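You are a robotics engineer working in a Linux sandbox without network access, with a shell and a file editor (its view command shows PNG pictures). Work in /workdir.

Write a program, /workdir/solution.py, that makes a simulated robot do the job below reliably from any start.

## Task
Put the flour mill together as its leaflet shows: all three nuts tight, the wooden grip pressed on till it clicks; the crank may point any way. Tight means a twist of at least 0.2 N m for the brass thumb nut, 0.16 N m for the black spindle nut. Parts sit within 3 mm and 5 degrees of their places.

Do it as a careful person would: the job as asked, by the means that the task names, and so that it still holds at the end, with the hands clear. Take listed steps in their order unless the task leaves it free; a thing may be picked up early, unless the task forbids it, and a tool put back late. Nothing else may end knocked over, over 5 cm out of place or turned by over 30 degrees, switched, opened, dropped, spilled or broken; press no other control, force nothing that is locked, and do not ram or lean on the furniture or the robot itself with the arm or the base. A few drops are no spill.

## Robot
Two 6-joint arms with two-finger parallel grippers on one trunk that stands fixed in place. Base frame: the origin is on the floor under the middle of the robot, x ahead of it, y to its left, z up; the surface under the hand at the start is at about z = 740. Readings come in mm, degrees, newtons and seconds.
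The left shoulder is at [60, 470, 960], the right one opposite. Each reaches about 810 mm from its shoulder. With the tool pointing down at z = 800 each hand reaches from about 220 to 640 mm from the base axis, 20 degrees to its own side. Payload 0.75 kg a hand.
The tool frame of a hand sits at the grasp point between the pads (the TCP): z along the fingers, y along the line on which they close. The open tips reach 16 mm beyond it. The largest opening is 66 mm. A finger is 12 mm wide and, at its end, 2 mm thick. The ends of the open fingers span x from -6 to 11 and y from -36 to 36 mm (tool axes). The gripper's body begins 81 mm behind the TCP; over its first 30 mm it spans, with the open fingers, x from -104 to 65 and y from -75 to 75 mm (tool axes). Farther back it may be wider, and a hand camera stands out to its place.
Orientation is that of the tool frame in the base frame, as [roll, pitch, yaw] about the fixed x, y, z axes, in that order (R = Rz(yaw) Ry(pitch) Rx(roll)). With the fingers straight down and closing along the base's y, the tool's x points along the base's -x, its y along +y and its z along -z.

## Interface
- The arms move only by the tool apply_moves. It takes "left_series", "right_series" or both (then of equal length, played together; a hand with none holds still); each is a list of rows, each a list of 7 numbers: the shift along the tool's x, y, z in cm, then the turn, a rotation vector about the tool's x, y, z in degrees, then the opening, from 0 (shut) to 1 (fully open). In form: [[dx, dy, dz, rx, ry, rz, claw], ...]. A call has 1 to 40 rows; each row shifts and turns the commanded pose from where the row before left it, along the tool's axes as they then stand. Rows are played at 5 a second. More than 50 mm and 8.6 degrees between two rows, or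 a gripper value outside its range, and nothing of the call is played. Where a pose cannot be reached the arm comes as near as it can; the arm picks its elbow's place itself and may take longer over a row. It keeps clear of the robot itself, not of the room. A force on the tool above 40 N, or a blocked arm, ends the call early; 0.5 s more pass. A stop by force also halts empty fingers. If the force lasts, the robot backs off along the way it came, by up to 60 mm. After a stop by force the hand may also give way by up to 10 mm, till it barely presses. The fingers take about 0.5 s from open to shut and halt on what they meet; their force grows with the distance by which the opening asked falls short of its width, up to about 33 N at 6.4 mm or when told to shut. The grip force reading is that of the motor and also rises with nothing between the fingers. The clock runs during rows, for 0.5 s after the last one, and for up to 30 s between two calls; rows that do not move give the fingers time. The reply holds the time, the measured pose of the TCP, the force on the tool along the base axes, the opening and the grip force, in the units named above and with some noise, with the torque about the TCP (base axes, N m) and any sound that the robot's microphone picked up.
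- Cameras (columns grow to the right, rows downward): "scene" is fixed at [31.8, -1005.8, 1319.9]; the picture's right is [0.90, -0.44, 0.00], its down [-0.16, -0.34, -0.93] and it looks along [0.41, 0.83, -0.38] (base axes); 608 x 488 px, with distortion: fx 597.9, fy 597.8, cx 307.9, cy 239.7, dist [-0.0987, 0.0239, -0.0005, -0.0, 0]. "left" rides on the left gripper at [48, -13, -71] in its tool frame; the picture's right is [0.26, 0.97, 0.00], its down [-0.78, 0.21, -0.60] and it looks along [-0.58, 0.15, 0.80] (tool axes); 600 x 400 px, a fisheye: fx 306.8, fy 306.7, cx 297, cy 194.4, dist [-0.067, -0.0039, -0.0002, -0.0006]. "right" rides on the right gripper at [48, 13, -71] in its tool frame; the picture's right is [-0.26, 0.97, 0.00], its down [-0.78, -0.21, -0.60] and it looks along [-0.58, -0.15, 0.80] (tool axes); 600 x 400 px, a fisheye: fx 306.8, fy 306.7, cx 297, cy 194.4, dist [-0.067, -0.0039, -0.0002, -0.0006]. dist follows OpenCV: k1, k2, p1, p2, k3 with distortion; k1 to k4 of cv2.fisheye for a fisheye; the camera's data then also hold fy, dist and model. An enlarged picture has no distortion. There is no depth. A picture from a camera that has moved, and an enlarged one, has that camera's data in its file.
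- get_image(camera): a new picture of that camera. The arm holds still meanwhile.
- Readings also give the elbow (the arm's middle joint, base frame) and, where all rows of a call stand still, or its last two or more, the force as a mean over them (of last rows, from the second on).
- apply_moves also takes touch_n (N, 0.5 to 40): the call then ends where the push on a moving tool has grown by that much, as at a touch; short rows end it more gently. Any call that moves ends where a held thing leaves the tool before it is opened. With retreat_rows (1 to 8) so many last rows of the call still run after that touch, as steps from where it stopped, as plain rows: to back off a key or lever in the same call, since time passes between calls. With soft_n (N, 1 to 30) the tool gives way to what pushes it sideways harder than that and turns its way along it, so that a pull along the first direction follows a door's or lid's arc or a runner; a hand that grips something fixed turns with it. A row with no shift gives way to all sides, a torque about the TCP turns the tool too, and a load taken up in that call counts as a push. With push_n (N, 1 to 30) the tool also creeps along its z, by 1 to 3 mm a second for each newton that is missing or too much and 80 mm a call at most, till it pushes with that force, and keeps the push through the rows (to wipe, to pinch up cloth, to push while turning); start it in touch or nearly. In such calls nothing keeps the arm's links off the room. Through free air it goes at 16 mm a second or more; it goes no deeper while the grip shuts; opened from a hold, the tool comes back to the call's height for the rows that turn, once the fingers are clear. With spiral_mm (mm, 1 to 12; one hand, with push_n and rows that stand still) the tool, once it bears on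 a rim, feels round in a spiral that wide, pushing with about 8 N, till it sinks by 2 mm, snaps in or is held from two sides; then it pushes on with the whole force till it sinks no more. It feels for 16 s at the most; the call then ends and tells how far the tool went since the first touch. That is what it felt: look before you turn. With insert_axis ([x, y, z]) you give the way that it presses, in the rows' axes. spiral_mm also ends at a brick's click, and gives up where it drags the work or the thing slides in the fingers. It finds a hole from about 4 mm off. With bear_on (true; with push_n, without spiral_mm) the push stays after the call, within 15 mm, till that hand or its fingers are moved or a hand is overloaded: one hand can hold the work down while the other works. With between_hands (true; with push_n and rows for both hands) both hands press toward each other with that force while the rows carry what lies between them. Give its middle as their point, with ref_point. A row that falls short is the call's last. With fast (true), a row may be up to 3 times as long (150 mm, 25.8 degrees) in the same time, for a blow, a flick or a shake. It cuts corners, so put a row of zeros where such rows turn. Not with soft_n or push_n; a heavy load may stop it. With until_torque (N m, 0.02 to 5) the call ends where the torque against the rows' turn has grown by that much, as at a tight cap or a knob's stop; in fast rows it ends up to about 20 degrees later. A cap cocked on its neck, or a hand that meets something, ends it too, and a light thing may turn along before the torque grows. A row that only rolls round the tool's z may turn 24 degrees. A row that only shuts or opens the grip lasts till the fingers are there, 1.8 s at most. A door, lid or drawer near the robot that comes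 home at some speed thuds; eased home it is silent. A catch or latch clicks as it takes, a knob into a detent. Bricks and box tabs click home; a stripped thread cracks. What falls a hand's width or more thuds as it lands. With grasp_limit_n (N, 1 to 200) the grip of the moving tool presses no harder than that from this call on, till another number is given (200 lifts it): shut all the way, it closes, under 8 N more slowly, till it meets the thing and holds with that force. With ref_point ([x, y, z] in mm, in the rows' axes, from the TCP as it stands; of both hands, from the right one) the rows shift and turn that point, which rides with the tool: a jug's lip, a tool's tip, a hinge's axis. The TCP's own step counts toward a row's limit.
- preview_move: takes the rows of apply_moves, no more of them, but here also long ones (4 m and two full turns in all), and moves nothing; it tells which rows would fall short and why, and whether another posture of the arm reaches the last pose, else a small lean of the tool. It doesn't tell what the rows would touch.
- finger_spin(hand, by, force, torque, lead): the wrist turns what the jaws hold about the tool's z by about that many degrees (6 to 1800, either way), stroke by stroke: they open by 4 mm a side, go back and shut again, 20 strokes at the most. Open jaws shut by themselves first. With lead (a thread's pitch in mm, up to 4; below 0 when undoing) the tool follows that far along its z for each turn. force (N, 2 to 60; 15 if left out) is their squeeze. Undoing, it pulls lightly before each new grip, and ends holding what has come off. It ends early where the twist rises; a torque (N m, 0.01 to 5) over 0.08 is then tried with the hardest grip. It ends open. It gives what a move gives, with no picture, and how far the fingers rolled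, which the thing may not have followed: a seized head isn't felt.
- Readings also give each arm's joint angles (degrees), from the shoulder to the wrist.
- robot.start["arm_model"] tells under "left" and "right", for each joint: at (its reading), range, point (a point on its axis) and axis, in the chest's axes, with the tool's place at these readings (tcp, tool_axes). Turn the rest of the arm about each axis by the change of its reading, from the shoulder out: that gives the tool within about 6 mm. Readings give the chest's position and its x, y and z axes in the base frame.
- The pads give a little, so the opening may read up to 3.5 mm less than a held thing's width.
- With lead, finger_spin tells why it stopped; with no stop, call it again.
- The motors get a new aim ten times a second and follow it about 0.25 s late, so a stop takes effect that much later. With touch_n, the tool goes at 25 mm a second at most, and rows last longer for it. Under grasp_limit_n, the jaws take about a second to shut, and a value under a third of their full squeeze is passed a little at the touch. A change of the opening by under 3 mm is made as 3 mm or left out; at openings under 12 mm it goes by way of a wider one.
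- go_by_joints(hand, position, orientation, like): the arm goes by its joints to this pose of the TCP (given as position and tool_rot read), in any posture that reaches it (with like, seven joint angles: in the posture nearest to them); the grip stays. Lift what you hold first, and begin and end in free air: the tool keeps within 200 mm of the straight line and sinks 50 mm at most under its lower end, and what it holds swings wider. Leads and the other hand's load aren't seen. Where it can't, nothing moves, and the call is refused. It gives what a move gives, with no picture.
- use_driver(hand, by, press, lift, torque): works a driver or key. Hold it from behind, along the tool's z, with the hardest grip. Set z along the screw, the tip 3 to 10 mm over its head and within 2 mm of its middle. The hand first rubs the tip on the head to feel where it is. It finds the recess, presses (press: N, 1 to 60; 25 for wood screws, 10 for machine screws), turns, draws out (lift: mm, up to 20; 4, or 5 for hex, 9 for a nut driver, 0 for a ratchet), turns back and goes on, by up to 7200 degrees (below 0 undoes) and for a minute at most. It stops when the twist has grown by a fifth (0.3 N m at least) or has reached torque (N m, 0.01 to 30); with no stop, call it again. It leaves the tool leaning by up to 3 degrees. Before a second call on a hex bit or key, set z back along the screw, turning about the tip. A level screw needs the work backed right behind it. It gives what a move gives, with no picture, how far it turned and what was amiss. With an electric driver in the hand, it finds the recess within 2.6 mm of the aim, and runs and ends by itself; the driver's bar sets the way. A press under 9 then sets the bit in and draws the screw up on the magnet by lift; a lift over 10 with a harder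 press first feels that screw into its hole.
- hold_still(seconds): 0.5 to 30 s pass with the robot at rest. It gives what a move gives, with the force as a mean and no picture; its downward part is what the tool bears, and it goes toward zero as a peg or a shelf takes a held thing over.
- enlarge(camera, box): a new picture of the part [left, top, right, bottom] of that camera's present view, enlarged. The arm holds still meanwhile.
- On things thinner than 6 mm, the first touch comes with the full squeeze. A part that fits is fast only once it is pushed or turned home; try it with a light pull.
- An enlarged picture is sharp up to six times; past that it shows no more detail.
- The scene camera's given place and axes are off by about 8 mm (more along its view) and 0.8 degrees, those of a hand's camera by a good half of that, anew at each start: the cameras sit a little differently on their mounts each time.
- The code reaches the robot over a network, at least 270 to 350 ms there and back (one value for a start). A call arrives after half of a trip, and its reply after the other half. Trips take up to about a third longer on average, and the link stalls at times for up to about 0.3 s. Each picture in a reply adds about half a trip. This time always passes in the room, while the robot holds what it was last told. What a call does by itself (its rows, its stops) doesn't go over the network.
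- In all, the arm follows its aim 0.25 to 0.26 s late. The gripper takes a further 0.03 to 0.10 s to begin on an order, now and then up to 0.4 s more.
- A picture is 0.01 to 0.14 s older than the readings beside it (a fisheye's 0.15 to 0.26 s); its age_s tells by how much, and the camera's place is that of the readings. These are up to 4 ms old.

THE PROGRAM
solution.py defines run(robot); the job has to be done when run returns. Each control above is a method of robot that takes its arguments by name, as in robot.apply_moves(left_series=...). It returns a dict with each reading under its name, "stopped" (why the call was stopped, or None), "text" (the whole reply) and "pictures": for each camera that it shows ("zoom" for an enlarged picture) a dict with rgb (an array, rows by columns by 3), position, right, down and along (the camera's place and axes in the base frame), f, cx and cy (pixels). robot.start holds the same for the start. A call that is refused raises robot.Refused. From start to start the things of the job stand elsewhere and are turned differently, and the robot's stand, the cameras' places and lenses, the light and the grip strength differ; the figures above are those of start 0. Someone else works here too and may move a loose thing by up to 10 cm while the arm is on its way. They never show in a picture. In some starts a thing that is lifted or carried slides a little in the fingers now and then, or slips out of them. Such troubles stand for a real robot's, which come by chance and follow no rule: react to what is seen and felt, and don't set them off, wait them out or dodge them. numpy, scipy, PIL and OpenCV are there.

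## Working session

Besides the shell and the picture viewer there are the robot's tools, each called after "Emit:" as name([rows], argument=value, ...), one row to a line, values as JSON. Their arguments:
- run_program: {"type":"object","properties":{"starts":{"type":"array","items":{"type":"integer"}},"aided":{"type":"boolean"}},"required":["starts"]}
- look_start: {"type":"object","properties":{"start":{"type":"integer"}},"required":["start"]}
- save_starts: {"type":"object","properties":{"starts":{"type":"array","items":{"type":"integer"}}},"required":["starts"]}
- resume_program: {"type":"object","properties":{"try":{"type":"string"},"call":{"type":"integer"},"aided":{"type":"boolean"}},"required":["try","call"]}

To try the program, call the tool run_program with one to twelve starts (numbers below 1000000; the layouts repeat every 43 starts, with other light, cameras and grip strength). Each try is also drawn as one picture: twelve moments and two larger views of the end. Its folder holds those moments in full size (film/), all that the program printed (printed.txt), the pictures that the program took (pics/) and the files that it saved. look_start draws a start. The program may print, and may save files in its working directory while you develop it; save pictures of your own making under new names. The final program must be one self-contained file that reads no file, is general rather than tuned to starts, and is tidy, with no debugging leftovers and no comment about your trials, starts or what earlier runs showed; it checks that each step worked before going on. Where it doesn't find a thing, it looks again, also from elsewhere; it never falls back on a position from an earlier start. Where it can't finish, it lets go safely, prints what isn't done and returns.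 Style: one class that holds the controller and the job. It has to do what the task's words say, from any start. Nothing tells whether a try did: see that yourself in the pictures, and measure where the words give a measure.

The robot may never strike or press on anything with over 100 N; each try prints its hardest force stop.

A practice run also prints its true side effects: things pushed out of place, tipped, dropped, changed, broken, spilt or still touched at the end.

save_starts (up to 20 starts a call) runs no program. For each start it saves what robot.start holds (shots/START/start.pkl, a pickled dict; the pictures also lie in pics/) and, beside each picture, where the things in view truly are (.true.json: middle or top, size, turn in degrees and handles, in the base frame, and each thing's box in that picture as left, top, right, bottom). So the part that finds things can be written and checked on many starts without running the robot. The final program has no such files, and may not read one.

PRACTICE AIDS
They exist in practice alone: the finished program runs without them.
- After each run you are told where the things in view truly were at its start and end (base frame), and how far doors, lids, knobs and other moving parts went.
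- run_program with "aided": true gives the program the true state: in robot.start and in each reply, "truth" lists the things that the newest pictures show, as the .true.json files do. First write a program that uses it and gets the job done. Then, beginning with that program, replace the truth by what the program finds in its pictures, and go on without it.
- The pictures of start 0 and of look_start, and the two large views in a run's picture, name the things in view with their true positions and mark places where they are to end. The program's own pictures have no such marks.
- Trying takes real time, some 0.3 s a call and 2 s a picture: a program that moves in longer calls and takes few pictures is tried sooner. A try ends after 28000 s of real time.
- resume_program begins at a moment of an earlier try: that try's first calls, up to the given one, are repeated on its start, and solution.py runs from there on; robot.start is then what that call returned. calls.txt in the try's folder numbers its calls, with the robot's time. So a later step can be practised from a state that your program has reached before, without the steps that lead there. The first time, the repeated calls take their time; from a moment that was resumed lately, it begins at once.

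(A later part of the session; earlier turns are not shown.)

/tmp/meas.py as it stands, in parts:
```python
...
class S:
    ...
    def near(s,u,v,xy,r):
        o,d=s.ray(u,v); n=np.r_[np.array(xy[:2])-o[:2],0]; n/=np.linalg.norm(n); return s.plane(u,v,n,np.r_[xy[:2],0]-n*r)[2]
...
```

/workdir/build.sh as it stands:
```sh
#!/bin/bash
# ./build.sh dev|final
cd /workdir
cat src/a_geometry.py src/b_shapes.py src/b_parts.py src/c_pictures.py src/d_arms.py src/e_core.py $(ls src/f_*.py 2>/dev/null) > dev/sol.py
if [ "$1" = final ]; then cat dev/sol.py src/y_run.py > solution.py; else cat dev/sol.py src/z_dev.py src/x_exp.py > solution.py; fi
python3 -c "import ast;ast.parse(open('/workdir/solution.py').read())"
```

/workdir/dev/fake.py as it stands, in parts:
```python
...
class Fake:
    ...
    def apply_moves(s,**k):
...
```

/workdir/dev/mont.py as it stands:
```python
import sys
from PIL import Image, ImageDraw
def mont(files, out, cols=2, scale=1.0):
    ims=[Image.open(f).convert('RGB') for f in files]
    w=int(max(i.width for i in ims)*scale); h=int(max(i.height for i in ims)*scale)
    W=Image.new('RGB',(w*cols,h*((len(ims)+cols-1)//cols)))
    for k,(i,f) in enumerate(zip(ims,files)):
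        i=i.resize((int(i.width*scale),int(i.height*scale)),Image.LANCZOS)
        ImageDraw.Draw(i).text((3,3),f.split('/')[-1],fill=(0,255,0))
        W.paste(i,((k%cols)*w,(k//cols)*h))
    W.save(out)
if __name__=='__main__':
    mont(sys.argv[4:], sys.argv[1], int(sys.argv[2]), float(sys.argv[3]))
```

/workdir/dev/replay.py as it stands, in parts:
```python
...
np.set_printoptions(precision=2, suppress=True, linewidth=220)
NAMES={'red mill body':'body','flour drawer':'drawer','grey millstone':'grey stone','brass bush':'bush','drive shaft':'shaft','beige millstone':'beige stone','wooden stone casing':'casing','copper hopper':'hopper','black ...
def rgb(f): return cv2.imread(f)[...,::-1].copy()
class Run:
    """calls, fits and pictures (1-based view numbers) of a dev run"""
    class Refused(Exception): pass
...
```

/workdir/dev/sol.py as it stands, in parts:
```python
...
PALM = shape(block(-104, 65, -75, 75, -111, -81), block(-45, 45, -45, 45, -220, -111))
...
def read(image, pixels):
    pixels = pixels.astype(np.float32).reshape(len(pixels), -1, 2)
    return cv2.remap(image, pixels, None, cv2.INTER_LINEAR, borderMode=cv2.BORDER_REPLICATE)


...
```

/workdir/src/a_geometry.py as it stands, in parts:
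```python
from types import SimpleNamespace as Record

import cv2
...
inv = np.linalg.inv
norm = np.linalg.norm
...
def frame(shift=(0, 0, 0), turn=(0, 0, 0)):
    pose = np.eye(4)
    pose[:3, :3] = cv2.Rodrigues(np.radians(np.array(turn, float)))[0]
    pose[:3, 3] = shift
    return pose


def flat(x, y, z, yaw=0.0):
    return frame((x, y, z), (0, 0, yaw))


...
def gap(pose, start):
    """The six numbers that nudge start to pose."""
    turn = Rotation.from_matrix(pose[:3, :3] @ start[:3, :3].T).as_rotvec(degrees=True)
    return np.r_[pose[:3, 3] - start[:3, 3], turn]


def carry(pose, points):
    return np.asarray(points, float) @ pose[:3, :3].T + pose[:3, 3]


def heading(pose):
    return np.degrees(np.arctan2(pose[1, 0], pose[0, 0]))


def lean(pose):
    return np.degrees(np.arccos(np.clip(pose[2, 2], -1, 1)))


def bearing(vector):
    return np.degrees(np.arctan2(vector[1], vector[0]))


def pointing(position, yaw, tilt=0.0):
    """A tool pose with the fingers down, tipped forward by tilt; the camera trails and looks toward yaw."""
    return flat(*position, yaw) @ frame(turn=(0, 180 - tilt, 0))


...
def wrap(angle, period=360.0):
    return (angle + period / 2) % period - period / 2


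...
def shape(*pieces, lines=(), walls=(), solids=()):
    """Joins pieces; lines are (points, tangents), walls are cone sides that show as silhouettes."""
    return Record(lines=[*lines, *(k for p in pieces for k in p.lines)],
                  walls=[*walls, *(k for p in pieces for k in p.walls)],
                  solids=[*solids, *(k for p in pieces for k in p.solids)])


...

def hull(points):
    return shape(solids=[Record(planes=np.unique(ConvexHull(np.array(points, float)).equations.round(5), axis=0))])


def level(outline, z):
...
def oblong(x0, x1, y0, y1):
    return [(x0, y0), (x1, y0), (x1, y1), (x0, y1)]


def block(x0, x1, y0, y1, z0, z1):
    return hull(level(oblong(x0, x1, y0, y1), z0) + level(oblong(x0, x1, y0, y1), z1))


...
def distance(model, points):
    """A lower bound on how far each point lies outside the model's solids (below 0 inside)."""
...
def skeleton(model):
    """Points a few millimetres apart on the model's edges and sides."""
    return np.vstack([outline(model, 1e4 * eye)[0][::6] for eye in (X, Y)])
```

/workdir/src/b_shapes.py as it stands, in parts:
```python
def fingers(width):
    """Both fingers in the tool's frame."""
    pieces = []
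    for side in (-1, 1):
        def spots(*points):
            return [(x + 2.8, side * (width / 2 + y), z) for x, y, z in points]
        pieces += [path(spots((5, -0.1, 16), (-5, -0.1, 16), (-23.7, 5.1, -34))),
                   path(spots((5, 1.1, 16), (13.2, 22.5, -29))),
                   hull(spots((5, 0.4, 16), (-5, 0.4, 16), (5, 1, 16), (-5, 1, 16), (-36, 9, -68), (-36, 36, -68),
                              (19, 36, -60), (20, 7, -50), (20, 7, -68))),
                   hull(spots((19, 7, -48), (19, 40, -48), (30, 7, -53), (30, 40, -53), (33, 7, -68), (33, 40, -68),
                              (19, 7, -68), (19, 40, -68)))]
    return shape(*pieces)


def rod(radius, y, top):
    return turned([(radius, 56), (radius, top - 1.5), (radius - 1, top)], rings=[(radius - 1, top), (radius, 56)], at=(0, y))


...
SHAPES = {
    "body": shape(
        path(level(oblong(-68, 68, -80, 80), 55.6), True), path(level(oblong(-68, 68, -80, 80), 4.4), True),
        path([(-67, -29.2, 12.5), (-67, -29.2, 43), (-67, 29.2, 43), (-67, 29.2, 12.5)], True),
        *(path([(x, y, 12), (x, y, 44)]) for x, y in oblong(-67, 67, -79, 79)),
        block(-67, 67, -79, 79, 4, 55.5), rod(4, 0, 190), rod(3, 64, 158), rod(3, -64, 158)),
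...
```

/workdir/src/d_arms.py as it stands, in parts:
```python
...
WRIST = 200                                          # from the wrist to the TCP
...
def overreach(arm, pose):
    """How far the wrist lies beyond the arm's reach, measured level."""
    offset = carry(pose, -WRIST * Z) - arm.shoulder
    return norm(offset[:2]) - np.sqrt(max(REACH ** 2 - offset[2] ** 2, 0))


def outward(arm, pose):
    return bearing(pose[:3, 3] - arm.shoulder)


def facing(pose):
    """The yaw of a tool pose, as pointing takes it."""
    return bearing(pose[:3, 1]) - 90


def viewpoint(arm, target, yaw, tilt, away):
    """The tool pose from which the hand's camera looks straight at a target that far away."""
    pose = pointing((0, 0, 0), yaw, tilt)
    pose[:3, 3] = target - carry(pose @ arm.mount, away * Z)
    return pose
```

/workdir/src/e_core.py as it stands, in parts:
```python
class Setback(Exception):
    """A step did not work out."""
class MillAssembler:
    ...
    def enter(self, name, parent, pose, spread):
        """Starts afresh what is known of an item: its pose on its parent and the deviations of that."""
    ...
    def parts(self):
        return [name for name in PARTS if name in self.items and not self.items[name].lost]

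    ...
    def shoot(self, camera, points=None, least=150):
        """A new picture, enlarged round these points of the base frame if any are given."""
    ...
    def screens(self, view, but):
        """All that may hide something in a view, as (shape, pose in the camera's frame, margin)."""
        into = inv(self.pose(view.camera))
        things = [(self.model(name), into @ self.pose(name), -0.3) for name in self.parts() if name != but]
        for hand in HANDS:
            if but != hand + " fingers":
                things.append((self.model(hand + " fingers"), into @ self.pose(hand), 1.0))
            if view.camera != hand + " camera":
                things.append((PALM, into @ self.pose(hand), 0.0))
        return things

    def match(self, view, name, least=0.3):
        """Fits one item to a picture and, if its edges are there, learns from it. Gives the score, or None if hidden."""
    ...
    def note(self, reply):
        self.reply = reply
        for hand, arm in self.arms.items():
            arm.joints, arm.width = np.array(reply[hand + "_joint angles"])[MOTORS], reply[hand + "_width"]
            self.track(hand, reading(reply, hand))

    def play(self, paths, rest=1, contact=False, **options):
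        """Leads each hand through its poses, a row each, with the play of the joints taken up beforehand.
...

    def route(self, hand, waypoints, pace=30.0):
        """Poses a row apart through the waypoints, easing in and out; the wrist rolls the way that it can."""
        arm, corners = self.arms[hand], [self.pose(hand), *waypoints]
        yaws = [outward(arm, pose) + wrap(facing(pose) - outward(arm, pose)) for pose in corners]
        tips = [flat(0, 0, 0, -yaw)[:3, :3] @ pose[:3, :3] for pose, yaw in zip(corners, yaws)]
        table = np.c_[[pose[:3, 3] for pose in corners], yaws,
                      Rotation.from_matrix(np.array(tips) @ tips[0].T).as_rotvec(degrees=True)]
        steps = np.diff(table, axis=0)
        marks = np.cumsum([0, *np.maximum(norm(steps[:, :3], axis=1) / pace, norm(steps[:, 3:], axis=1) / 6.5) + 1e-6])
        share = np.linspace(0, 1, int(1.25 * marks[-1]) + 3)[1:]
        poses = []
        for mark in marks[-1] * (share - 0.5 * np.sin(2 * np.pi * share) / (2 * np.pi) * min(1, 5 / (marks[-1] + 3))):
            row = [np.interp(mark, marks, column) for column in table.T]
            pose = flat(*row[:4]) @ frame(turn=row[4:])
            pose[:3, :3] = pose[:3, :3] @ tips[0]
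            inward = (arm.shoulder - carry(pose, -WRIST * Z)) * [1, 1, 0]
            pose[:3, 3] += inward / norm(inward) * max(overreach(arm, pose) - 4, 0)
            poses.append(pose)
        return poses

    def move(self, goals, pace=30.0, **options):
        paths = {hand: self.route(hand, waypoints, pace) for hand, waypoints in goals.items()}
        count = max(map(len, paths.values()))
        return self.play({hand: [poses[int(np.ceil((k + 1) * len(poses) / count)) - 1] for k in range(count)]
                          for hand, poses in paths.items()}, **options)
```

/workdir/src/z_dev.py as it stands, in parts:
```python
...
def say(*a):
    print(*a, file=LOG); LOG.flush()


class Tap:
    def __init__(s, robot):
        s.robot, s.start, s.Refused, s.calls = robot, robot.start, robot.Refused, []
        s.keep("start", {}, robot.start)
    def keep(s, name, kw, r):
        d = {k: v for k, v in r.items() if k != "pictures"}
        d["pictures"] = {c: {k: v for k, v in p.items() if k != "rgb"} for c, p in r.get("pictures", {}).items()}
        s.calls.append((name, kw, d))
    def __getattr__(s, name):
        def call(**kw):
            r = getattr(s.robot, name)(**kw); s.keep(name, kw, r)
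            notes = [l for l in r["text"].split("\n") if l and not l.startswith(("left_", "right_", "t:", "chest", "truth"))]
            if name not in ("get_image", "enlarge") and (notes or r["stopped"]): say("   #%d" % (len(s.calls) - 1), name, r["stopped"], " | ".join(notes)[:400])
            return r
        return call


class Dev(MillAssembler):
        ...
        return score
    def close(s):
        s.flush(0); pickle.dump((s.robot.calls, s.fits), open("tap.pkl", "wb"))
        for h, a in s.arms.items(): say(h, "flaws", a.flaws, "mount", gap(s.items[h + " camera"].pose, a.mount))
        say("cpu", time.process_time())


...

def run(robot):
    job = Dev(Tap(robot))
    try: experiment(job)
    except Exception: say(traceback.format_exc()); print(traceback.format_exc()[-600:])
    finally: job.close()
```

View /tmp/a.png

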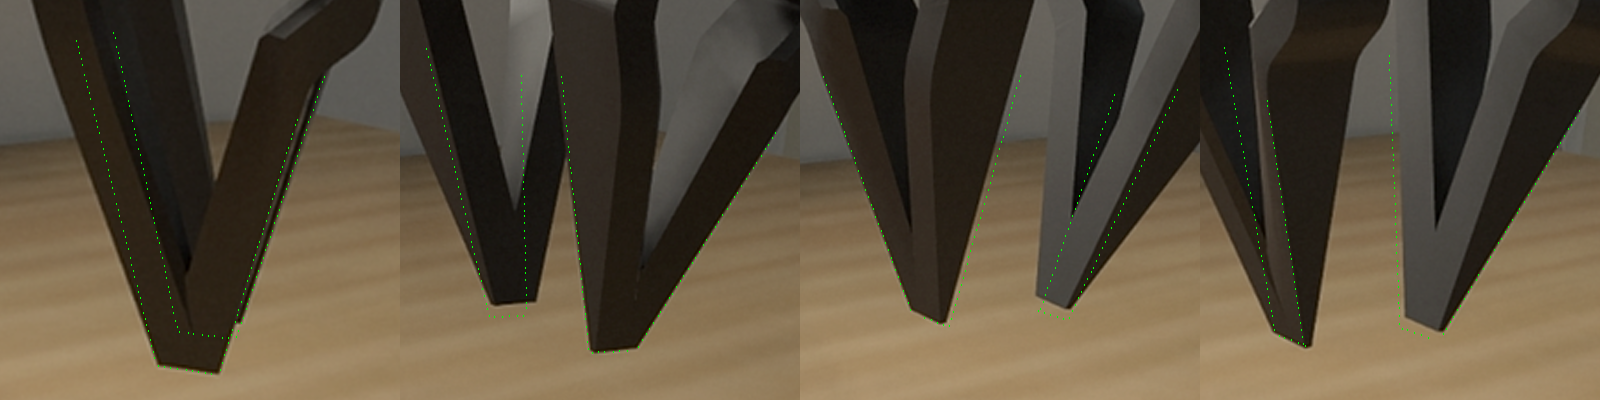

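```bash
cd /workdir && python3 - <<'E'
s=open('src/a_geometry.py').read()
s=s.replace('''def hull(points):
    return shape(solids=[Record(planes=np.unique(ConvexHull(np.array(points, float)).equations.round(5), axis=0))])
''','''def hull(points):
    corners = np.array(points, float)
    return shape(solids=[Record(corners=corners, planes=np.unique(ConvexHull(corners).equations.round(5), axis=0))])
''')
s=s.replace('''from types import SimpleNamespace as Record
''','''from functools import lru_cache
from types import SimpleNamespace as Record
''')
open('src/a_geometry.py','w').write(s)
s=open('src/b_shapes.py').read()
s=s.replace('''def fingers(width):''','''@lru_cache(None)
def fingers(width):''')
s=s.replace('''def rod(''','''@lru_cache(None)
def gripper(width):
    """The room that a hand takes up: fingers, rail, camera, motor, housing and wrist."""
    sections = ((-4, 8, 0, 2, 16), (-27, 17, 4, 24, -35), (-33, 27, 6, 28, -50), (-25, 19, 7, 28, -75))
    return shape(*(hull([(x, side * (width / 2 + y), z) for x0, x1, y0, y1, z in sections for x, y in oblong(x0, x1, y0, y1)])
                   for side in (-1, 1)),
                 block(-29, 18, -76, 76, -100, -76), block(-37, 29, -76, 76, -100, -96), block(18, 65, -28, 28, -94, -71),
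                 block(-104, 15, -30, 30, -150, -100), block(-40, 40, -40, 40, -230, -130))


def rod(''')
open('src/b_shapes.py','w').write(s)
s=open('src/e_core.py').read()
s=s.replace('''            if but != hand + " fingers":
                things.append((self.model(hand + " fingers"), into @ self.pose(hand), 1.0))
            if view.camera != hand + " camera":
                things.append((PALM, into @ self.pose(hand), 0.0))
''','''            if view.camera != hand + " camera":
                things.append((gripper(round(self.arms[hand].width)), into @ self.pose(hand), 1.0))
            elif but != hand + " fingers":
                things.append((self.model(hand + " fingers"), into @ self.pose(hand), 1.0))
''')
open('src/e_core.py','w').write(s)
E
cat > src/b_parts.py <<'E'
BONES = {kind: skeleton(model) for kind, model in SHAPES.items()}


def part(kind, seat=(0, 0, 0), gates=(), width=0, spot=(0, 0, 0), period=0, on="body", way=Z, **special):
    """How a part is held and where it goes.

    Its shape repeats every period degrees (0: round). The fingers close on width, over spot, whose z is how low they
    go. It comes to its seat on another part from along way, and enters something at each gate's distance from there.
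    """
    usual = dict(tilts=(0, 15, 25, 35, 45), yaws=(0, 180), keyed=period, pitch=0, torque=0)
    return Record(kind=kind, seat=seat, gates=gates, width=width, spot=spot, period=period, on=on, way=way,
                  **{**usual, **special})


PARTS = {
    "body": part("body", period=360),
    "drawer": part("drawer", (-30, 0, 12.5), [106], 15, (-57, 0, 11), 360, way=-X, yaws=[0], tilts=(25, 35)),
    "grey stone": part("grey stone", (0, 0, 56), [134], 56, (0, 0, 4)),
    "bush": part("bush", (0, 0, 74), [116], 18, (0, 0, 1.5)),
    "shaft": part("shaft", (0, 0, 83), [107], 18, (0, 0, 62), 60, keyed=0, tilts=(25, 35, 45)),
    "beige stone": part("beige stone", (0, 0, -9), [105, 23], 56, (0, 0, 6), 60, "shaft"),
    "casing": part("casing", (0, 0, 56), [134, 38], 11, (0, 34, 28), tilts=(45, 50)),
    "hopper": part("hopper", (0, 0, 95), [95, 6], 2, (0, 50, 30), tilts=(0, 10, 20)),
    "pillar 1": part("pillar", (0, 64, 56), [102], 18, (0, 0, 67)),
    "pillar 2": part("pillar", (0, -64, 56), [102], 18, (0, 0, 67)),
    "bridge": part("bridge", (0, 0, 138), [41, 20], 30, (0, 0, -1), 180, yaws=[90]),
    "thumb nut 1": part("thumb nut", (0, 64, 146), [12], 26, (0, 0, 4), tilts=[0], pitch=1.0, torque=0.3),
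    "thumb nut 2": part("thumb nut", (0, -64, 146), [12], 26, (0, 0, 4), tilts=[0], pitch=1.0, torque=0.3),
    "crank": part("crank", (0, 0, 84), [12], 27, (0, -24, 2), 360, "shaft", yaws=(90, -90), keyed=60),
    "spindle nut": part("spindle nut", (0, 0, 179), [11], 34, (0, 0, 5), tilts=[0], pitch=1.25, torque=0.25),
    "grip": part("grip", (0, -76, 12), [18], 26, (0, 0, 22), on="crank", tilts=[0]),
}
HANDS = ("left", "right")
PAD = np.array([1.0, 0, 9])  # the point of the tool between the pads that takes a part
BENCH = (310, 0, 62)         # x, y and heading at which both hands reach the mill from straight above


E
cat > src/f_1_plan.py <<'E'

    # ------------------------------------------------------------ planning

    def bones(self, name):
        return carry(self.pose(name), BONES[PARTS[name].kind])

    def obstacles(self, near, but=()):
        """The parts round a point, as their points in the base frame and their solids."""
        names = [name for name in self.parts() if name not in but and self.items[name].parent not in HANDS
                 and norm(self.bones(name)[:, :2] - near[:2], axis=1).min() < 200]
        return Record(points=np.vstack([np.zeros((1, 3)), *map(self.bones, names)]),
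                      solids=[(self.model(name), inv(self.pose(name))) for name in names])

    def choose(self, hand, options, width, obstacles, floor):
        """The cheapest of (cost, tool poses, tag) once reach and clearance are counted in, as (cost, tag)."""
        arm, model, best = self.arms[hand], gripper(round(width)), (np.inf, None)
        corners = np.vstack([solid.corners for solid in model.solids])

        def awkward(pose):
            swing = abs(wrap(facing(pose) - outward(arm, pose)))
            tilt = 180 - lean(pose)
            return (swing * (0.03 + 0.002 * tilt) + 5 * max(swing - 160 + 1.5 * tilt, 0)
                    + max(overreach(arm, pose) + 15, 0) ** 2 / 25)

        def cramped(pose):
            spots = carry(pose, corners)
            room = min(distance(model, carry(inv(pose), obstacles.points)).min(), spots[8:16, 2].min() - floor + 6,
                       spots[32:, 2].min() - floor - 5, *(distance(solid, carry(into, spots)).min() for solid, into in obstacles.solids))
            return 0.15 * max(12 - room, 0) ** 2 + 30 * max(2.5 - room, 0)

        for cost, poses, tag in sorted(((cost + max(map(awkward, poses)), poses, tag) for cost, poses, tag in options),
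                                       key=lambda option: option[0]):
            if cost >= best[0]:
                break
            worst = 0
            for pose in poses:
                worst = max(worst, cramped(pose))
                if cost + worst >= best[0]:
                    break
            else:
                best = cost + worst, tag
        return best

    def seat(self, name, yaw, out=0.0):
        """Where a part belongs, turned by yaw, or that far out along its way."""
        part = PARTS[name]
        return self.pose(part.on) @ flat(*(part.seat + out * part.way), yaw)

    def plan_place(self, name, hand, grasp):
        """The best yaw of the seat for this grasp, and how far above the seat the fingers have to let go."""
        part = PARTS[name]
        early = [0] if part.pitch or name in ("drawer", "grip") else np.arange(0, min(part.gates[0] - 6, 50), 4)
        options = [(0.6 * drop, [self.seat(name, yaw, out) @ grasp for out in (drop, drop + 20, drop + 45, part.gates[0] + 8)
                                 if out <= part.gates[0] + 8], (yaw, drop))
                   for yaw in np.arange(0, 360, part.keyed or 10) for drop in early]
        return self.choose(hand, options, part.width + 6, self.obstacles(self.pose("body")[:3, 3], [name]), self.pose("body")[2, 3])

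    def plan_pick(self, name):
        """The hand, and the tool's pose in the part's frame, that suit both the picking and the placing best."""
        part, pose, plans = PARTS[name], self.pose(name), []
        obstacles = self.obstacles(pose[:3, 3], [name])
        for hand in HANDS:
            for tilt in part.tilts:
                for yaw in part.yaws:
                    rise = (16 - PAD[2]) * np.cos(np.radians(tilt)) + 6 * np.sin(np.radians(tilt))
                    grasp = pointing(part.spot + rise * Z, yaw, tilt) @ frame(-PAD * [not part.pitch, 1, 1])
                    turns = [flat(0, 0, 0, turn) @ grasp for turn in np.arange(0, 360, 10 if part.width > 50 else part.period or 10)]
                    cost, turned_grasp = self.choose(hand, [(0.35 * tilt, [pose @ turn], turn) for turn in turns],
                                                     min(part.width + 20, 66), obstacles, self.bones(name)[:, 2].min())
                    plans.append((cost, hand, turned_grasp))
        best = (np.inf, None, None)
        for cost, hand, grasp in sorted(plans, key=lambda plan: plan[0]):
            if cost < best[0]:
                best = min(best, (cost + self.plan_place(name, hand, grasp)[0], hand, grasp), key=lambda plan: plan[0])
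        return best

    def flight(self, hand, goal):
        """Waypoints that take a hand and its load to a goal, over all that stands on the way."""
        arm, start = self.arms[hand], self.pose(hand)
        load = carry(self.items[arm.held].pose, BONES[PARTS[arm.held].kind]) if arm.held else np.zeros((0, 3))
        load = np.vstack([load, [0, 0, 16]])
        hang = max(-(load @ pose[2, :3]).min() for pose in (start, goal))
        span = max(norm((load @ pose[:2, :3].T), axis=1).max() for pose in (start, goal))
        share = np.linspace(0, 1, int(norm(gap(goal, start)[:2]) / 30) + 2)
        spots = start[:3, 3] + share[:, None] * (goal - start)[:3, 3]
        tops = np.vstack([self.bones(name) for name in self.parts() if name != arm.held] + [np.zeros(3)])
        aside = norm(tops[:, :2] - spots[:, None, :2], axis=2)
        needs = (tops[:, 2] - 1.2 * np.maximum(aside - max(span + 45, 110), 0)).max(1) + hang + 20
        spots[:, 2] = np.maximum(spots[:, 2], needs)
        for k in range(1, len(spots) - 1):
            spots[k, 2] = max(spots[k, 2], min(spots[:k, 2].max(), spots[k:, 2].max()))
        return [blend(arm, start, goal, part, spot) for part, spot in zip(share, spots)] + [goal]

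    def travel(self, hand, goal, also=None):
        """Takes a hand to a goal while the other may go to its own."""
        goals = {hand: goal} if also is None else {hand: goal, other(hand): also}
        if not self.move({hand: self.flight(hand, goal) for hand, goal in goals.items()}):
            self.check_hold(hand)
            if self.reply["stopped"]:
                raise Setback("the way was blocked")

    def post(self, hand):
        """Where an idle hand waits, with its camera on the mill."""
        centre, arm = self.pose("body")[:3, 3], self.arms[hand]
        return viewpoint(arm, centre + 150 * Z, bearing(centre - arm.shoulder), 35, 310)
E
python3 - <<'E'
s=open('/workdir/src/d_arms.py').read()
s=s.rstrip()+'''


def blend(arm, start, goal, share, position):
    """A tool pose at a position, turned part of the way from start to goal; the wrist rolls the way that it can."""
    yaws = [outward(arm, pose) + wrap(facing(pose) - outward(arm, pose)) for pose in (start, goal)]
    first, last = (flat(0, 0, 0, -yaw) @ pose for pose, yaw in zip((start, goal), yaws))
    pose = flat(0, 0, 0, yaws[0] + share * (yaws[1] - yaws[0])) @ frame(turn=share * gap(last, first)[3:]) @ first
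    pose[:3, 3] = position
    return pose


def other(hand):
    return HANDS[hand == "left"]


'''
open('/workdir/src/d_arms.py','w').write(s)
s=open('/workdir/src/e_core.py').read()
a=s.index('    def route('); b=s.index('    def move(')
s=s[:a]+'''    def route(self, hand, waypoints, pace):
        """Poses a row apart through the waypoints, easing in and out and kept within reach."""
        arm, corners = self.arms[hand], [self.pose(hand), *waypoints]
        marks = [0]
        for start, goal in zip(corners, waypoints):
            turn = 10 * norm(gap(blend(arm, start, goal, 0.1, 0), start)[3:])
            marks.append(marks[-1] + max(norm(gap(goal, start)[:3]) / pace, turn / 6.5, 1e-6))
        share, poses = np.linspace(0, 1, int(1.25 * marks[-1]) + 3)[1:], []
        for mark in marks[-1] * (share - np.sin(2 * np.pi * share) / (4 * np.pi) * min(1, 5 / (marks[-1] + 3))):
            leg = min(np.searchsorted(marks, mark), len(waypoints)) - 1
            start, goal, part = corners[leg], corners[leg + 1], (mark - marks[leg]) / (marks[leg + 1] - marks[leg])
            pose = blend(arm, start, goal, part, (start + part * (goal - start))[:3, 3])
            inward = (arm.shoulder - carry(pose, -WRIST * Z)) * [1, 1, 0]
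            pose[:3, 3] += inward / norm(inward) * max(overreach(arm, pose) - 4, 0)
            poses.append(pose)
        return poses

'''+s[b:].rstrip()+'''

    def squeeze(self, **openings):
        """Sets the opening of one hand or both, in mm."""
        for hand, opening in openings.items():
            self.arms[hand].opening = float(np.clip(opening, 0, 66))
        self.note(self.robot.apply_moves(**{hand + "_series": [[0] * 6 + [self.arms[hand].opening / 66]] * 2 for hand in openings}))
'''
open('/workdir/src/e_core.py','w').write(s)
E
cat > src/f_3_drag.py <<'E'

    # ------------------------------------------------------------ bringing the mill within reach

    def look(self, camera, *names, least=0.45):
        """Takes one enlarged picture of these items and matches them; gives the first one's score."""
        points = np.vstack([self.bones(name) for name in names])
        view = self.shoot(camera, points, 100)
        return [self.match(view, name, least) or 0 for name in names][0]

    def rod_grasp(self, hand, side, body, back=0.0):
        rod = carry(body, (0, 64 * side, 78))
        return pointing(rod, bearing(rod - self.arms[hand].shoulder), 50) @ frame((0, 0, -2 - back))

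    def fetch_mill(self):
        """Slides the mill along the table by its side rods, to where the hands reach it from above."""
        for _ in range(6):
            body = self.pose("body")
            if norm(body[:2, 3] - BENCH[:2]) < 12 and abs(wrap(heading(body) - BENCH[2])) < 7:
                return
            self.drag()
        raise Setback("the mill could not be brought within reach")

    def drag(self):
        body = self.pose("body")
        sides = dict(zip(HANDS, (1, -1) if body[1, 1] > 0 else (-1, 1)))
        self.squeeze(left=66, right=66)
        self.move({hand: self.flight(hand, self.rod_grasp(hand, side, body, 90)) for hand, side in sides.items()})
        for back in (25, 0):
            for hand in HANDS:
                if self.look(hand, "body") < 0.45:
                    raise Setback("the mill is not where it was")
            self.squeeze(left=40, right=40)
            self.move({hand: [self.rod_grasp(hand, side, self.pose("body"), back)] for hand, side in sides.items()}, 15)
        self.squeeze(left=0, right=0)
        body = self.pose("body")
        rods = {hand: carry(inv(self.pose(hand)), carry(body, (0, 64 * side, 78))) for hand, side in sides.items()}
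        while all(1 < self.arms[hand].width < 9 for hand in HANDS):
            way, turn = BENCH[:2] - body[:2, 3], wrap(BENCH[2] - heading(body))
            if norm(way) < 5 and abs(turn) < 3:
                break
            turn = np.clip(turn, -15, 15) if norm(way) < 110 or heading(body) < -5 else 0
            goal = flat(*(body[:2, 3] + way * min(1, 50 / norm(way))), body[2, 3], heading(body) + turn)
            went = self.move({hand: [self.rod_grasp(hand, side, goal)] for hand, side in sides.items()}, 8, contact=True)
            left, right = (carry(self.pose(hand), rods[hand]) for hand in HANDS)
            body = flat(*(left + right)[:2] / 2, body[2, 3], bearing((left - right) * sides["left"]) - 90)
            self.enter("body", None, body, [4, 4, 1, 0.1, 0.1, 3])
            if not went or max(abs(arm.strain).max() for arm in self.arms.values()) > 8:
                break
        self.move({hand: [self.pose(hand)] for hand in HANDS})
        self.squeeze(left=40, right=40)
        self.move({hand: [self.pose(hand) @ frame((0, 0, -80))] for hand in HANDS})
        self.squeeze(left=66, right=66)
        self.move({hand: [self.post(hand)] for hand in HANDS})
        for hand in HANDS:
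            self.look(hand, "body")
E
python3 - <<'E'
s=open('/workdir/src/z_dev.py').read()
s=s.replace('''if l and not l.startswith(("left_", "right_", "t:", "chest", "truth"))]''','''if l and not l.startswith(("left_", "right_", "t:", "chest", "truth")) and "joints allow" not in l]
            for t in r.get("truth", []):
                if t["name"] in NAMES: s.true.setdefault(NAMES[t["name"]], [])
            for n in {NAMES.get(t["name"]) for t in r.get("truth", [])} - {None}: s.true[n] = [t for t in r["truth"] if NAMES.get(t["name"]) == n]''')
s=s.replace('''        s.keep("start", {}, robot.start)''','''        s.true = {}; s.keep("start", {}, robot.start)''')
s=s.replace('''class Tap:''','''NAMES={'red mill body':'body','flour drawer':'drawer','grey millstone':'grey stone','brass bush':'bush','drive shaft':'shaft','beige millstone':'beige stone','wooden stone casing':'casing','copper hopper':'hopper','black pillar':'pillar','red bridge bar':'bridge','mill crank':'crank','brass thumb nut':'thumb nut','black spindle nut':'spindle nut','wooden crank grip':'grip'}


class Tap:''')
s=s.replace('''    def close(s):''','''    def play(s, paths, *a, **k):
        ok = super().play(paths, *a, **k)
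        for h, p in paths.items():
            e = gap(s.pose(h), p[-1])
            say("   #%d %-5s to" % (len(s.robot.calls) - 1, h), p[-1][:3, 3].round(0), "err", e.round(1), "F", np.round(s.reply[h + "_wrist_force"]), "w", s.reply[h + "_width"], *(["strain", s.arms[h].strain.round(1)] if k.get("contact") else []))
        return ok
    def squeeze(s, **k):
        super().squeeze(**k); say("   #%d squeeze" % (len(s.robot.calls) - 1), k, [(s.reply[h + "_width"], s.reply[h + "_finger_force"]) for h in k])
    def plan_pick(s, name):
        t = time.process_time(); c, h, g = r = super().plan_pick(name); T = s.pose(name) @ g
        say("   plan", name, h, "cost %.1f tilt %.0f swing %.0f" % (c, 180 - lean(T), wrap(facing(T) - outward(s.arms[h], T))), s.plan_place(name, h, g), "%.1fs" % (time.process_time() - t))
        return r
    def tell(s, *names):
        for n in names:
            T = s.pose(n); B = s.bones(n); c = (B.min(0) + B.max(0)) / 2
            say("   est", n, c.round(1), "z %.1f..%.1f yaw %.1f lean %.1f" % (B[:, 2].min(), B[:, 2].max(), heading(T) - 90, lean(T)), "true", [(t["centre"], t["foot_top_z"], t["yaw"]) for t in s.robot.true.get(PARTS[n].kind, [])])
    def checkpoint(s, tag):
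        pickle.dump({k: v for k, v in s.__dict__.items() if k not in ("robot", "views", "fits", "number")} | {"start": s.robot.start}, open("state_%s.pkl" % tag.replace(" ", ""), "wb"))
        say("checkpoint", tag, "call", len(s.robot.calls) - 1 + s.robot.offset)
    def close(s):''')
s=s.replace('''s.true = {}; s.keep''','''s.true, s.offset = {}, 0; s.keep''')
s=s.replace('''def run(robot):
    job = Dev(Tap(robot))
''','''def from_truth(s):
    for t in s.robot.start["truth"]:
        if t["name"] in NAMES:
            n = NAMES[t["name"]]; T = flat(*t["centre"][:2], t["foot_top_z"][0], t["yaw"] + 90)
            if n in ("pillar", "thumb nut"): n += " 2" if n + " 1" in s.items else " 1"
            s.enter(n, None, T @ flat(2, 38, 0) if n == "crank" else T, [2, 2, 1, .05, .05, 1.5 * bool(PARTS[n].period)])


def run(robot):
    tap = Tap(robot)
    if "arm_model" in robot.start and robot.start["t"] < 0.01: job = Dev(tap); job.resumed = None
    else:
        file, call = open("/workdir/resume.txt").read().split(); state = pickle.load(open(file, "rb"))
        job = Dev.__new__(Dev); tap.start, tap.offset = state.pop("start"), int(call); job.__dict__.update(state, robot=tap, views=[], fits=[], number=0, resumed=file.split("state_")[1][:-4])
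''')
open('/workdir/src/z_dev.py','w').write(s)
E
cat > src/x_exp.py <<'E'
def experiment(s):
    from_truth(s)
    s.move({h: [s.post(h)] for h in HANDS})
    for h in HANDS:
        v = s.shoot(h, carry(s.pose(h), [(0, -50, 16), (0, 50, 16), (0, 0, -20)])); s.match(v, h + " fingers")
        s.look(h, "body")
    s.fetch_mill(); s.tell("body"); s.checkpoint("body")
    for n in list(PARTS)[1:]:
        c, h, g = s.plan_pick(n); yaw, drop = s.plan_place(n, h, g)[1]; p = PARTS[n]
        s.enter(n, p.on, flat(*p.seat, yaw), [.1] * 6)
E
./build.sh dev
```

```text
(no output)
```

Emit:
run_program(starts=[1], aided=true)

```text
start 1: the program ran to its end; ended at 45 s after 29 calls; force stops 0; side effects: none; picture: runs/016_start1/film.png
truly, at the start (base frame, mm): red mill body middle [535.0, 21.0, 835.0], turned -125.0 degrees; flour drawer middle [500.0, -155.0, 767.0], turned -90.0 degrees; grey millstone middle [443.0, 204.0, 759.0], turned -87.0 degrees; brass bush middle [516.0, 338.0, 754.0], turned -87.0 degrees; drive shaft middle [658.0, 201.0, 798.0], turned -87.0 degrees; beige millstone middle [437.0, 314.0, 760.0], turned -87.0 degrees; wooden stone casing middle [553.0, 208.0, 771.0], turned -87.0 degrees; copper hopper middle [624.0, 326.0, 770.0], turned -87.0 degrees; black pillar middle [677.0, -180.0, 791.0], turned -90.0 degrees; black pillar middle [677.0, -280.0, 791.0], turned -90.0 degrees; red bridge bar middle [620.0, -230.0, 762.0], turned -90.0 degrees; mill crank middle [558.0, -278.0, 765.0], turned -90.0 degrees; brass thumb nut middle [500.0, -235.0, 757.0], turned -90.0 degrees; brass thumb nut middle [500.0, -305.0, 757.0], turned -90.0 degrees; black spindle nut middle [440.0, -235.0, 758.0], turned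 -90.0 degrees; wooden crank grip middle [440.0, -305.0, 770.0], turned -90.0 degrees
truly, at the end (base frame, mm): red mill body middle [439.0, 12.0, 835.0], turned -104.0 degrees; flour drawer middle [500.0, -155.0, 767.0], turned -90.0 degrees; grey millstone middle [443.0, 204.0, 759.0], turned -87.0 degrees; brass bush middle [516.0, 338.0, 754.0], turned -87.0 degrees; drive shaft middle [658.0, 201.0, 798.0], turned -87.0 degrees; beige millstone middle [437.0, 314.0, 760.0], turned -87.0 degrees; wooden stone casing middle [553.0, 208.0, 771.0], turned -87.0 degrees; copper hopper middle [624.0, 326.0, 770.0], turned -87.0 degrees; black pillar middle [677.0, -180.0, 791.0], turned -90.0 degrees; black pillar middle [677.0, -280.0, 791.0], turned -90.0 degrees; red bridge bar middle [620.0, -230.0, 762.0], turned -90.0 degrees; mill crank middle [558.0, -278.0, 765.0], turned -90.0 degrees; brass thumb nut middle [500.0, -235.0, 757.0], turned -90.0 degrees; brass thumb nut middle [500.0, -305.0, 757.0], turned -90.0 degrees; black spindle nut middle [440.0, -235.0, 758.0], turned -90.0 degrees; wooden crank grip middle [440.0, -305.0, 770.0], turned -90.0 degrees
xperiment(job)
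         ~~~~~~~~~~^^^^^
  File "solution.py", line 1092, in experiment
    s.fetch_mill(); s.tell("body"); s.checkpoint("body")
    ~~~~~~~~~~~~^^
  File "solution.py", line 1061, in outer
    try: return inner(s, *a, **k)
                ~~~~~^^^^^^^^^^^^
  File "solution.py", line 932, in fetch_mill
    self.drag()
    ~~~~~~~~~^^
  File "solution.py", line 1061, in outer
    try: return inner(s, *a, **k)
                ~~~~~^^^^^^^^^^^^
  File "solution.py", line 943, in drag
    raise Setback("the mill is not where it was")
<run_path>.Setback: the mill is not where it was
```

```bash
cd /workdir && cut -c1-200 runs/016_start1/log.txt | head -60; python3 dev/mont.py /tmp/a.png 4 0.65 runs/016_start1/v00[2456789].jpg runs/016_start1/v01*.jpg
```

```text
   #1 left  to [360. 140. 961.] err [-0.   0.3 -0.6  0.1  0.2  0. ] F [ 5. -6. -0.] w 66.0
   #1 right to [ 364. -104.  961.] err [ 0.5 -0.1 -1.5 -0.1  0.3  0.1] F [ 5.  7. -1.] w 66.0
   v001 left  left fingers  ok  0.88 n 237 u2.7 [ 2.8 -1.3  0.9 -0.2  0.3 -1. ] 0.1s
   v002 left  body          ok  0.80 n 791 u1.9 [-2.3  3.  -1.6 -2.4  3.2  3.2] 0.2s
   v003 right right fingers ok  0.83 n 231 u1.9 [ 0.2 -1.6 -6.2  0.4 -0.3 -0. ] 0.1s
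   v004 right body          ok  0.79 n 711 u1.2 [ 2.7  6.8  3.6  2.7  1.1 -2.2] 0.2s
> fetch_mill #5 t4
> drag #5 t4
   #6 squeeze {'left': 66, 'right': 66} [(66.0, 0.1), (66.0, 0.1)]
   #7 left  to [517. 116. 877.] err [ 0.  -1.1 -2.6  0.5  0.2 -0.3] F [ 1. -1.  3.] w 66.0
   #7 right to [448. -81. 877.] err [-0.4  0.3 -1.8 -0.1  0.  -0.1] F [0. 1. 4.] w 66.0
   v005 left  body          ok  0.80 n 609 u2.3 [ 0.6  3.2 -1.9  0.2 -0.5  0.2] 0.1s
   v006 right body          ok  0.78 n 702 u2.7 [-1.5 -1.5  2.1  0.   0.  -0.3] 0.1s
   #10 squeeze {'left': 40, 'right': 40} [(40.1, 0.3), (40.1, 0.1)]
   #11 left  to [556.  86. 836.] err [ 0.2  1.1 -1.1 -0.2  0.3  0. ] F [-8.  4.  3.] w 40.1
   #11 right to [483. -45. 836.] err [-0.4 -0.4  0.  -0.1  0.1 -0.2] F [-5. -6.  1.] w 40.1
   v007 left  body          ok  0.81 n 496 u1.7 [-0.   0.4  0.7  0.  -0.1  0.2] 0.1s
   v008 right body          ok  0.82 n 656 u1.4 [-0.8 -0.2 -0.1 -0.   0.1 -0. ] 0.1s
   #14 squeeze {'left': 40, 'right': 40} [(40.1, 0.0), (40.1, 0.0)]
   #15 left  to [571.  75. 820.] err [ 0.6  1.9  0.4  0.5 -0.1  0.1] F [-7.  5.  2.] w 40.1
   #15 right to [497. -32. 820.] err [-0.1 -0.4 -0.4 -0.1  0.1 -0. ] F [-6. -5.  2.] w 40.1
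   #16 squeeze {'left': 0, 'right': 0} [(5.8, 33.1), (5.4, 32.6)]
   #17 left  to [506.  78. 820.] err [ 6.8  6.1 -2.9 -0.  -0.2  1.2] F [14. -8. -8.] w 5.4 strain [ 0.8 -0.6  0.3 -3.9  0.4  3.7]
   #17 right to [462. -44. 820.] err [ 0.9  0.4 -3.4 -0.  -0.1 -0.1] F [ 10.  10. -10.] w 5.4 strain [-0.  -0.6  0.2 -1.5  0.1  1.5]
   #18 left  to [446.  79. 820.] err [ 6.6 10.7 -6.   0.3  1.2  1.2] F [ 11.  -5. -12.] w 5.4 strain [ 2.3 -1.   0.2 -0.6 -0.1  0.1]
   #18 right to [430. -50. 820.] err [-2.2 -0.9 -4.3 -0.5  0.3  0.3] F [  7.   7. -12.] w 5.8 strain [-0.1 -0.9  0.1 -0.6  0.   0.9]
   #19 apply_moves stopped in row 5 (left hand): the held thing left the tool; the commanded pose is now the measured one stopped in row 5 (left hand): the held thing left the tool; the commanded pose
   #19 left  to [385.  77. 820.] err [29.9 -9.3  4.7 -0.2  0.   1.5] F [-1.  1.  2.] w 0.0 strain [0. 0. 0. 0. 0. 0.]
   #19 right to [396. -53. 820.] err [23.5 -1.8 -4.3 -0.4  0.1 -2. ] F [3. 2. 1.] w 5.8 strain [0. 0. 0. 0. 0. 0.]
   #20 left  to [415.  67. 825.] err [-0.  -0.1  0.  -0.1 -0.1 -0. ] F [-0. -0.  2.] w 0.0
   #20 right to [420. -55. 816.] err [ 0.  -0.  -0.   0.1 -0.1  0.1] F [2. 1. 0.] w 5.8
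   #21 squeeze {'left': 40, 'right': 40} [(40.1, 0.1), (39.8, 0.1)]
   #22 left  to [375. 114. 875.] err [ 0.6  0.  -0.3 -0.3 -0.3 -0.1] F [ 4. -6. -4.] w 40.1
   #22 right to [ 379. -101.  868.] err [-0.   0.5 -1.6 -0.1  0.   0.2] F [ 4.  6. -6.] w 39.8
   #23 squeeze {'left': 66, 'right': 66} [(66.0, 0.0), (65.6, 0.2)]
   #24 apply_moves None right hand out of reach, approached as far as the arm can: row 3 (row 3: the arm can't take that pose from this posture; short by 15.0 mm and 4.0 degrees)
   #24 left  to [263. 150. 962.] err [ 75.5 -24.8 -56.1  -8.8  -6.3   1.9] F [ 4. -7. -4.] w 66.0
   #24 right to [ 264. -140.  962.] err [ 82.5  26.1 -73.1   8.   -6.1  -2.1] F [ 5.  6. -4.] w 65.6
   v009 left  body          REJ 0.17 n 864 u3.1 [ 7.5  9.3  0.   0.  -0.1 -4.2] 0.2s
   v010 right body          REJ 0.27 n 791 u3.4 [ 5.6  6.4  1.3  0.2  0.1 -8.2] 0.2s
> drag #26 t40
   #27 squeeze {'left': 66, 'right': 66} [(66.0, 0.0), (65.6, 0.1)]
   #28 apply_moves None right hand out of reach, approached as far as the arm can: row 1 (row 1: the arm can't take that pose from this posture; short by 12.0 mm and 3.0 degrees)
   #28 left  to [369. 123. 878.] err [-32.4   4.7  42.6   2.8   3.4  -2.5] F [ 1. -3. -5.] w 66.0
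   #28 right to [ 374. -111.  878.] err [-30.   -2.2  12.   -3.5   3.9   2.3] F [ 3.  4. -4.] w 65.6
   v011 left  body          REJ 0.19 n 887 u3.6 [12.5  5.4  1.2  0.  -0.1 -5.3] 0.2s
! Setback in drag the mill is not where it was
! Setback in fetch_mill the mill is not where it was
Traceback (most recent call last):
  File "solution.py", line 1083, in run
    try: experiment(job)
         ~~~~~~~~~~^^^^^
  File "solution.py", line 1092, in experiment
    s.fetch_mill(); s.tell("body"); s.checkpoint("body")
    ~~~~~~~~~~~~^^
  File "solution.py", line 1061, in outer
    try: return inner(s, *a, **k)
                ~~~~~^^^^^^^^^^^^
  File "solution.py", line 932, in fetch_mill
    self.drag()
```

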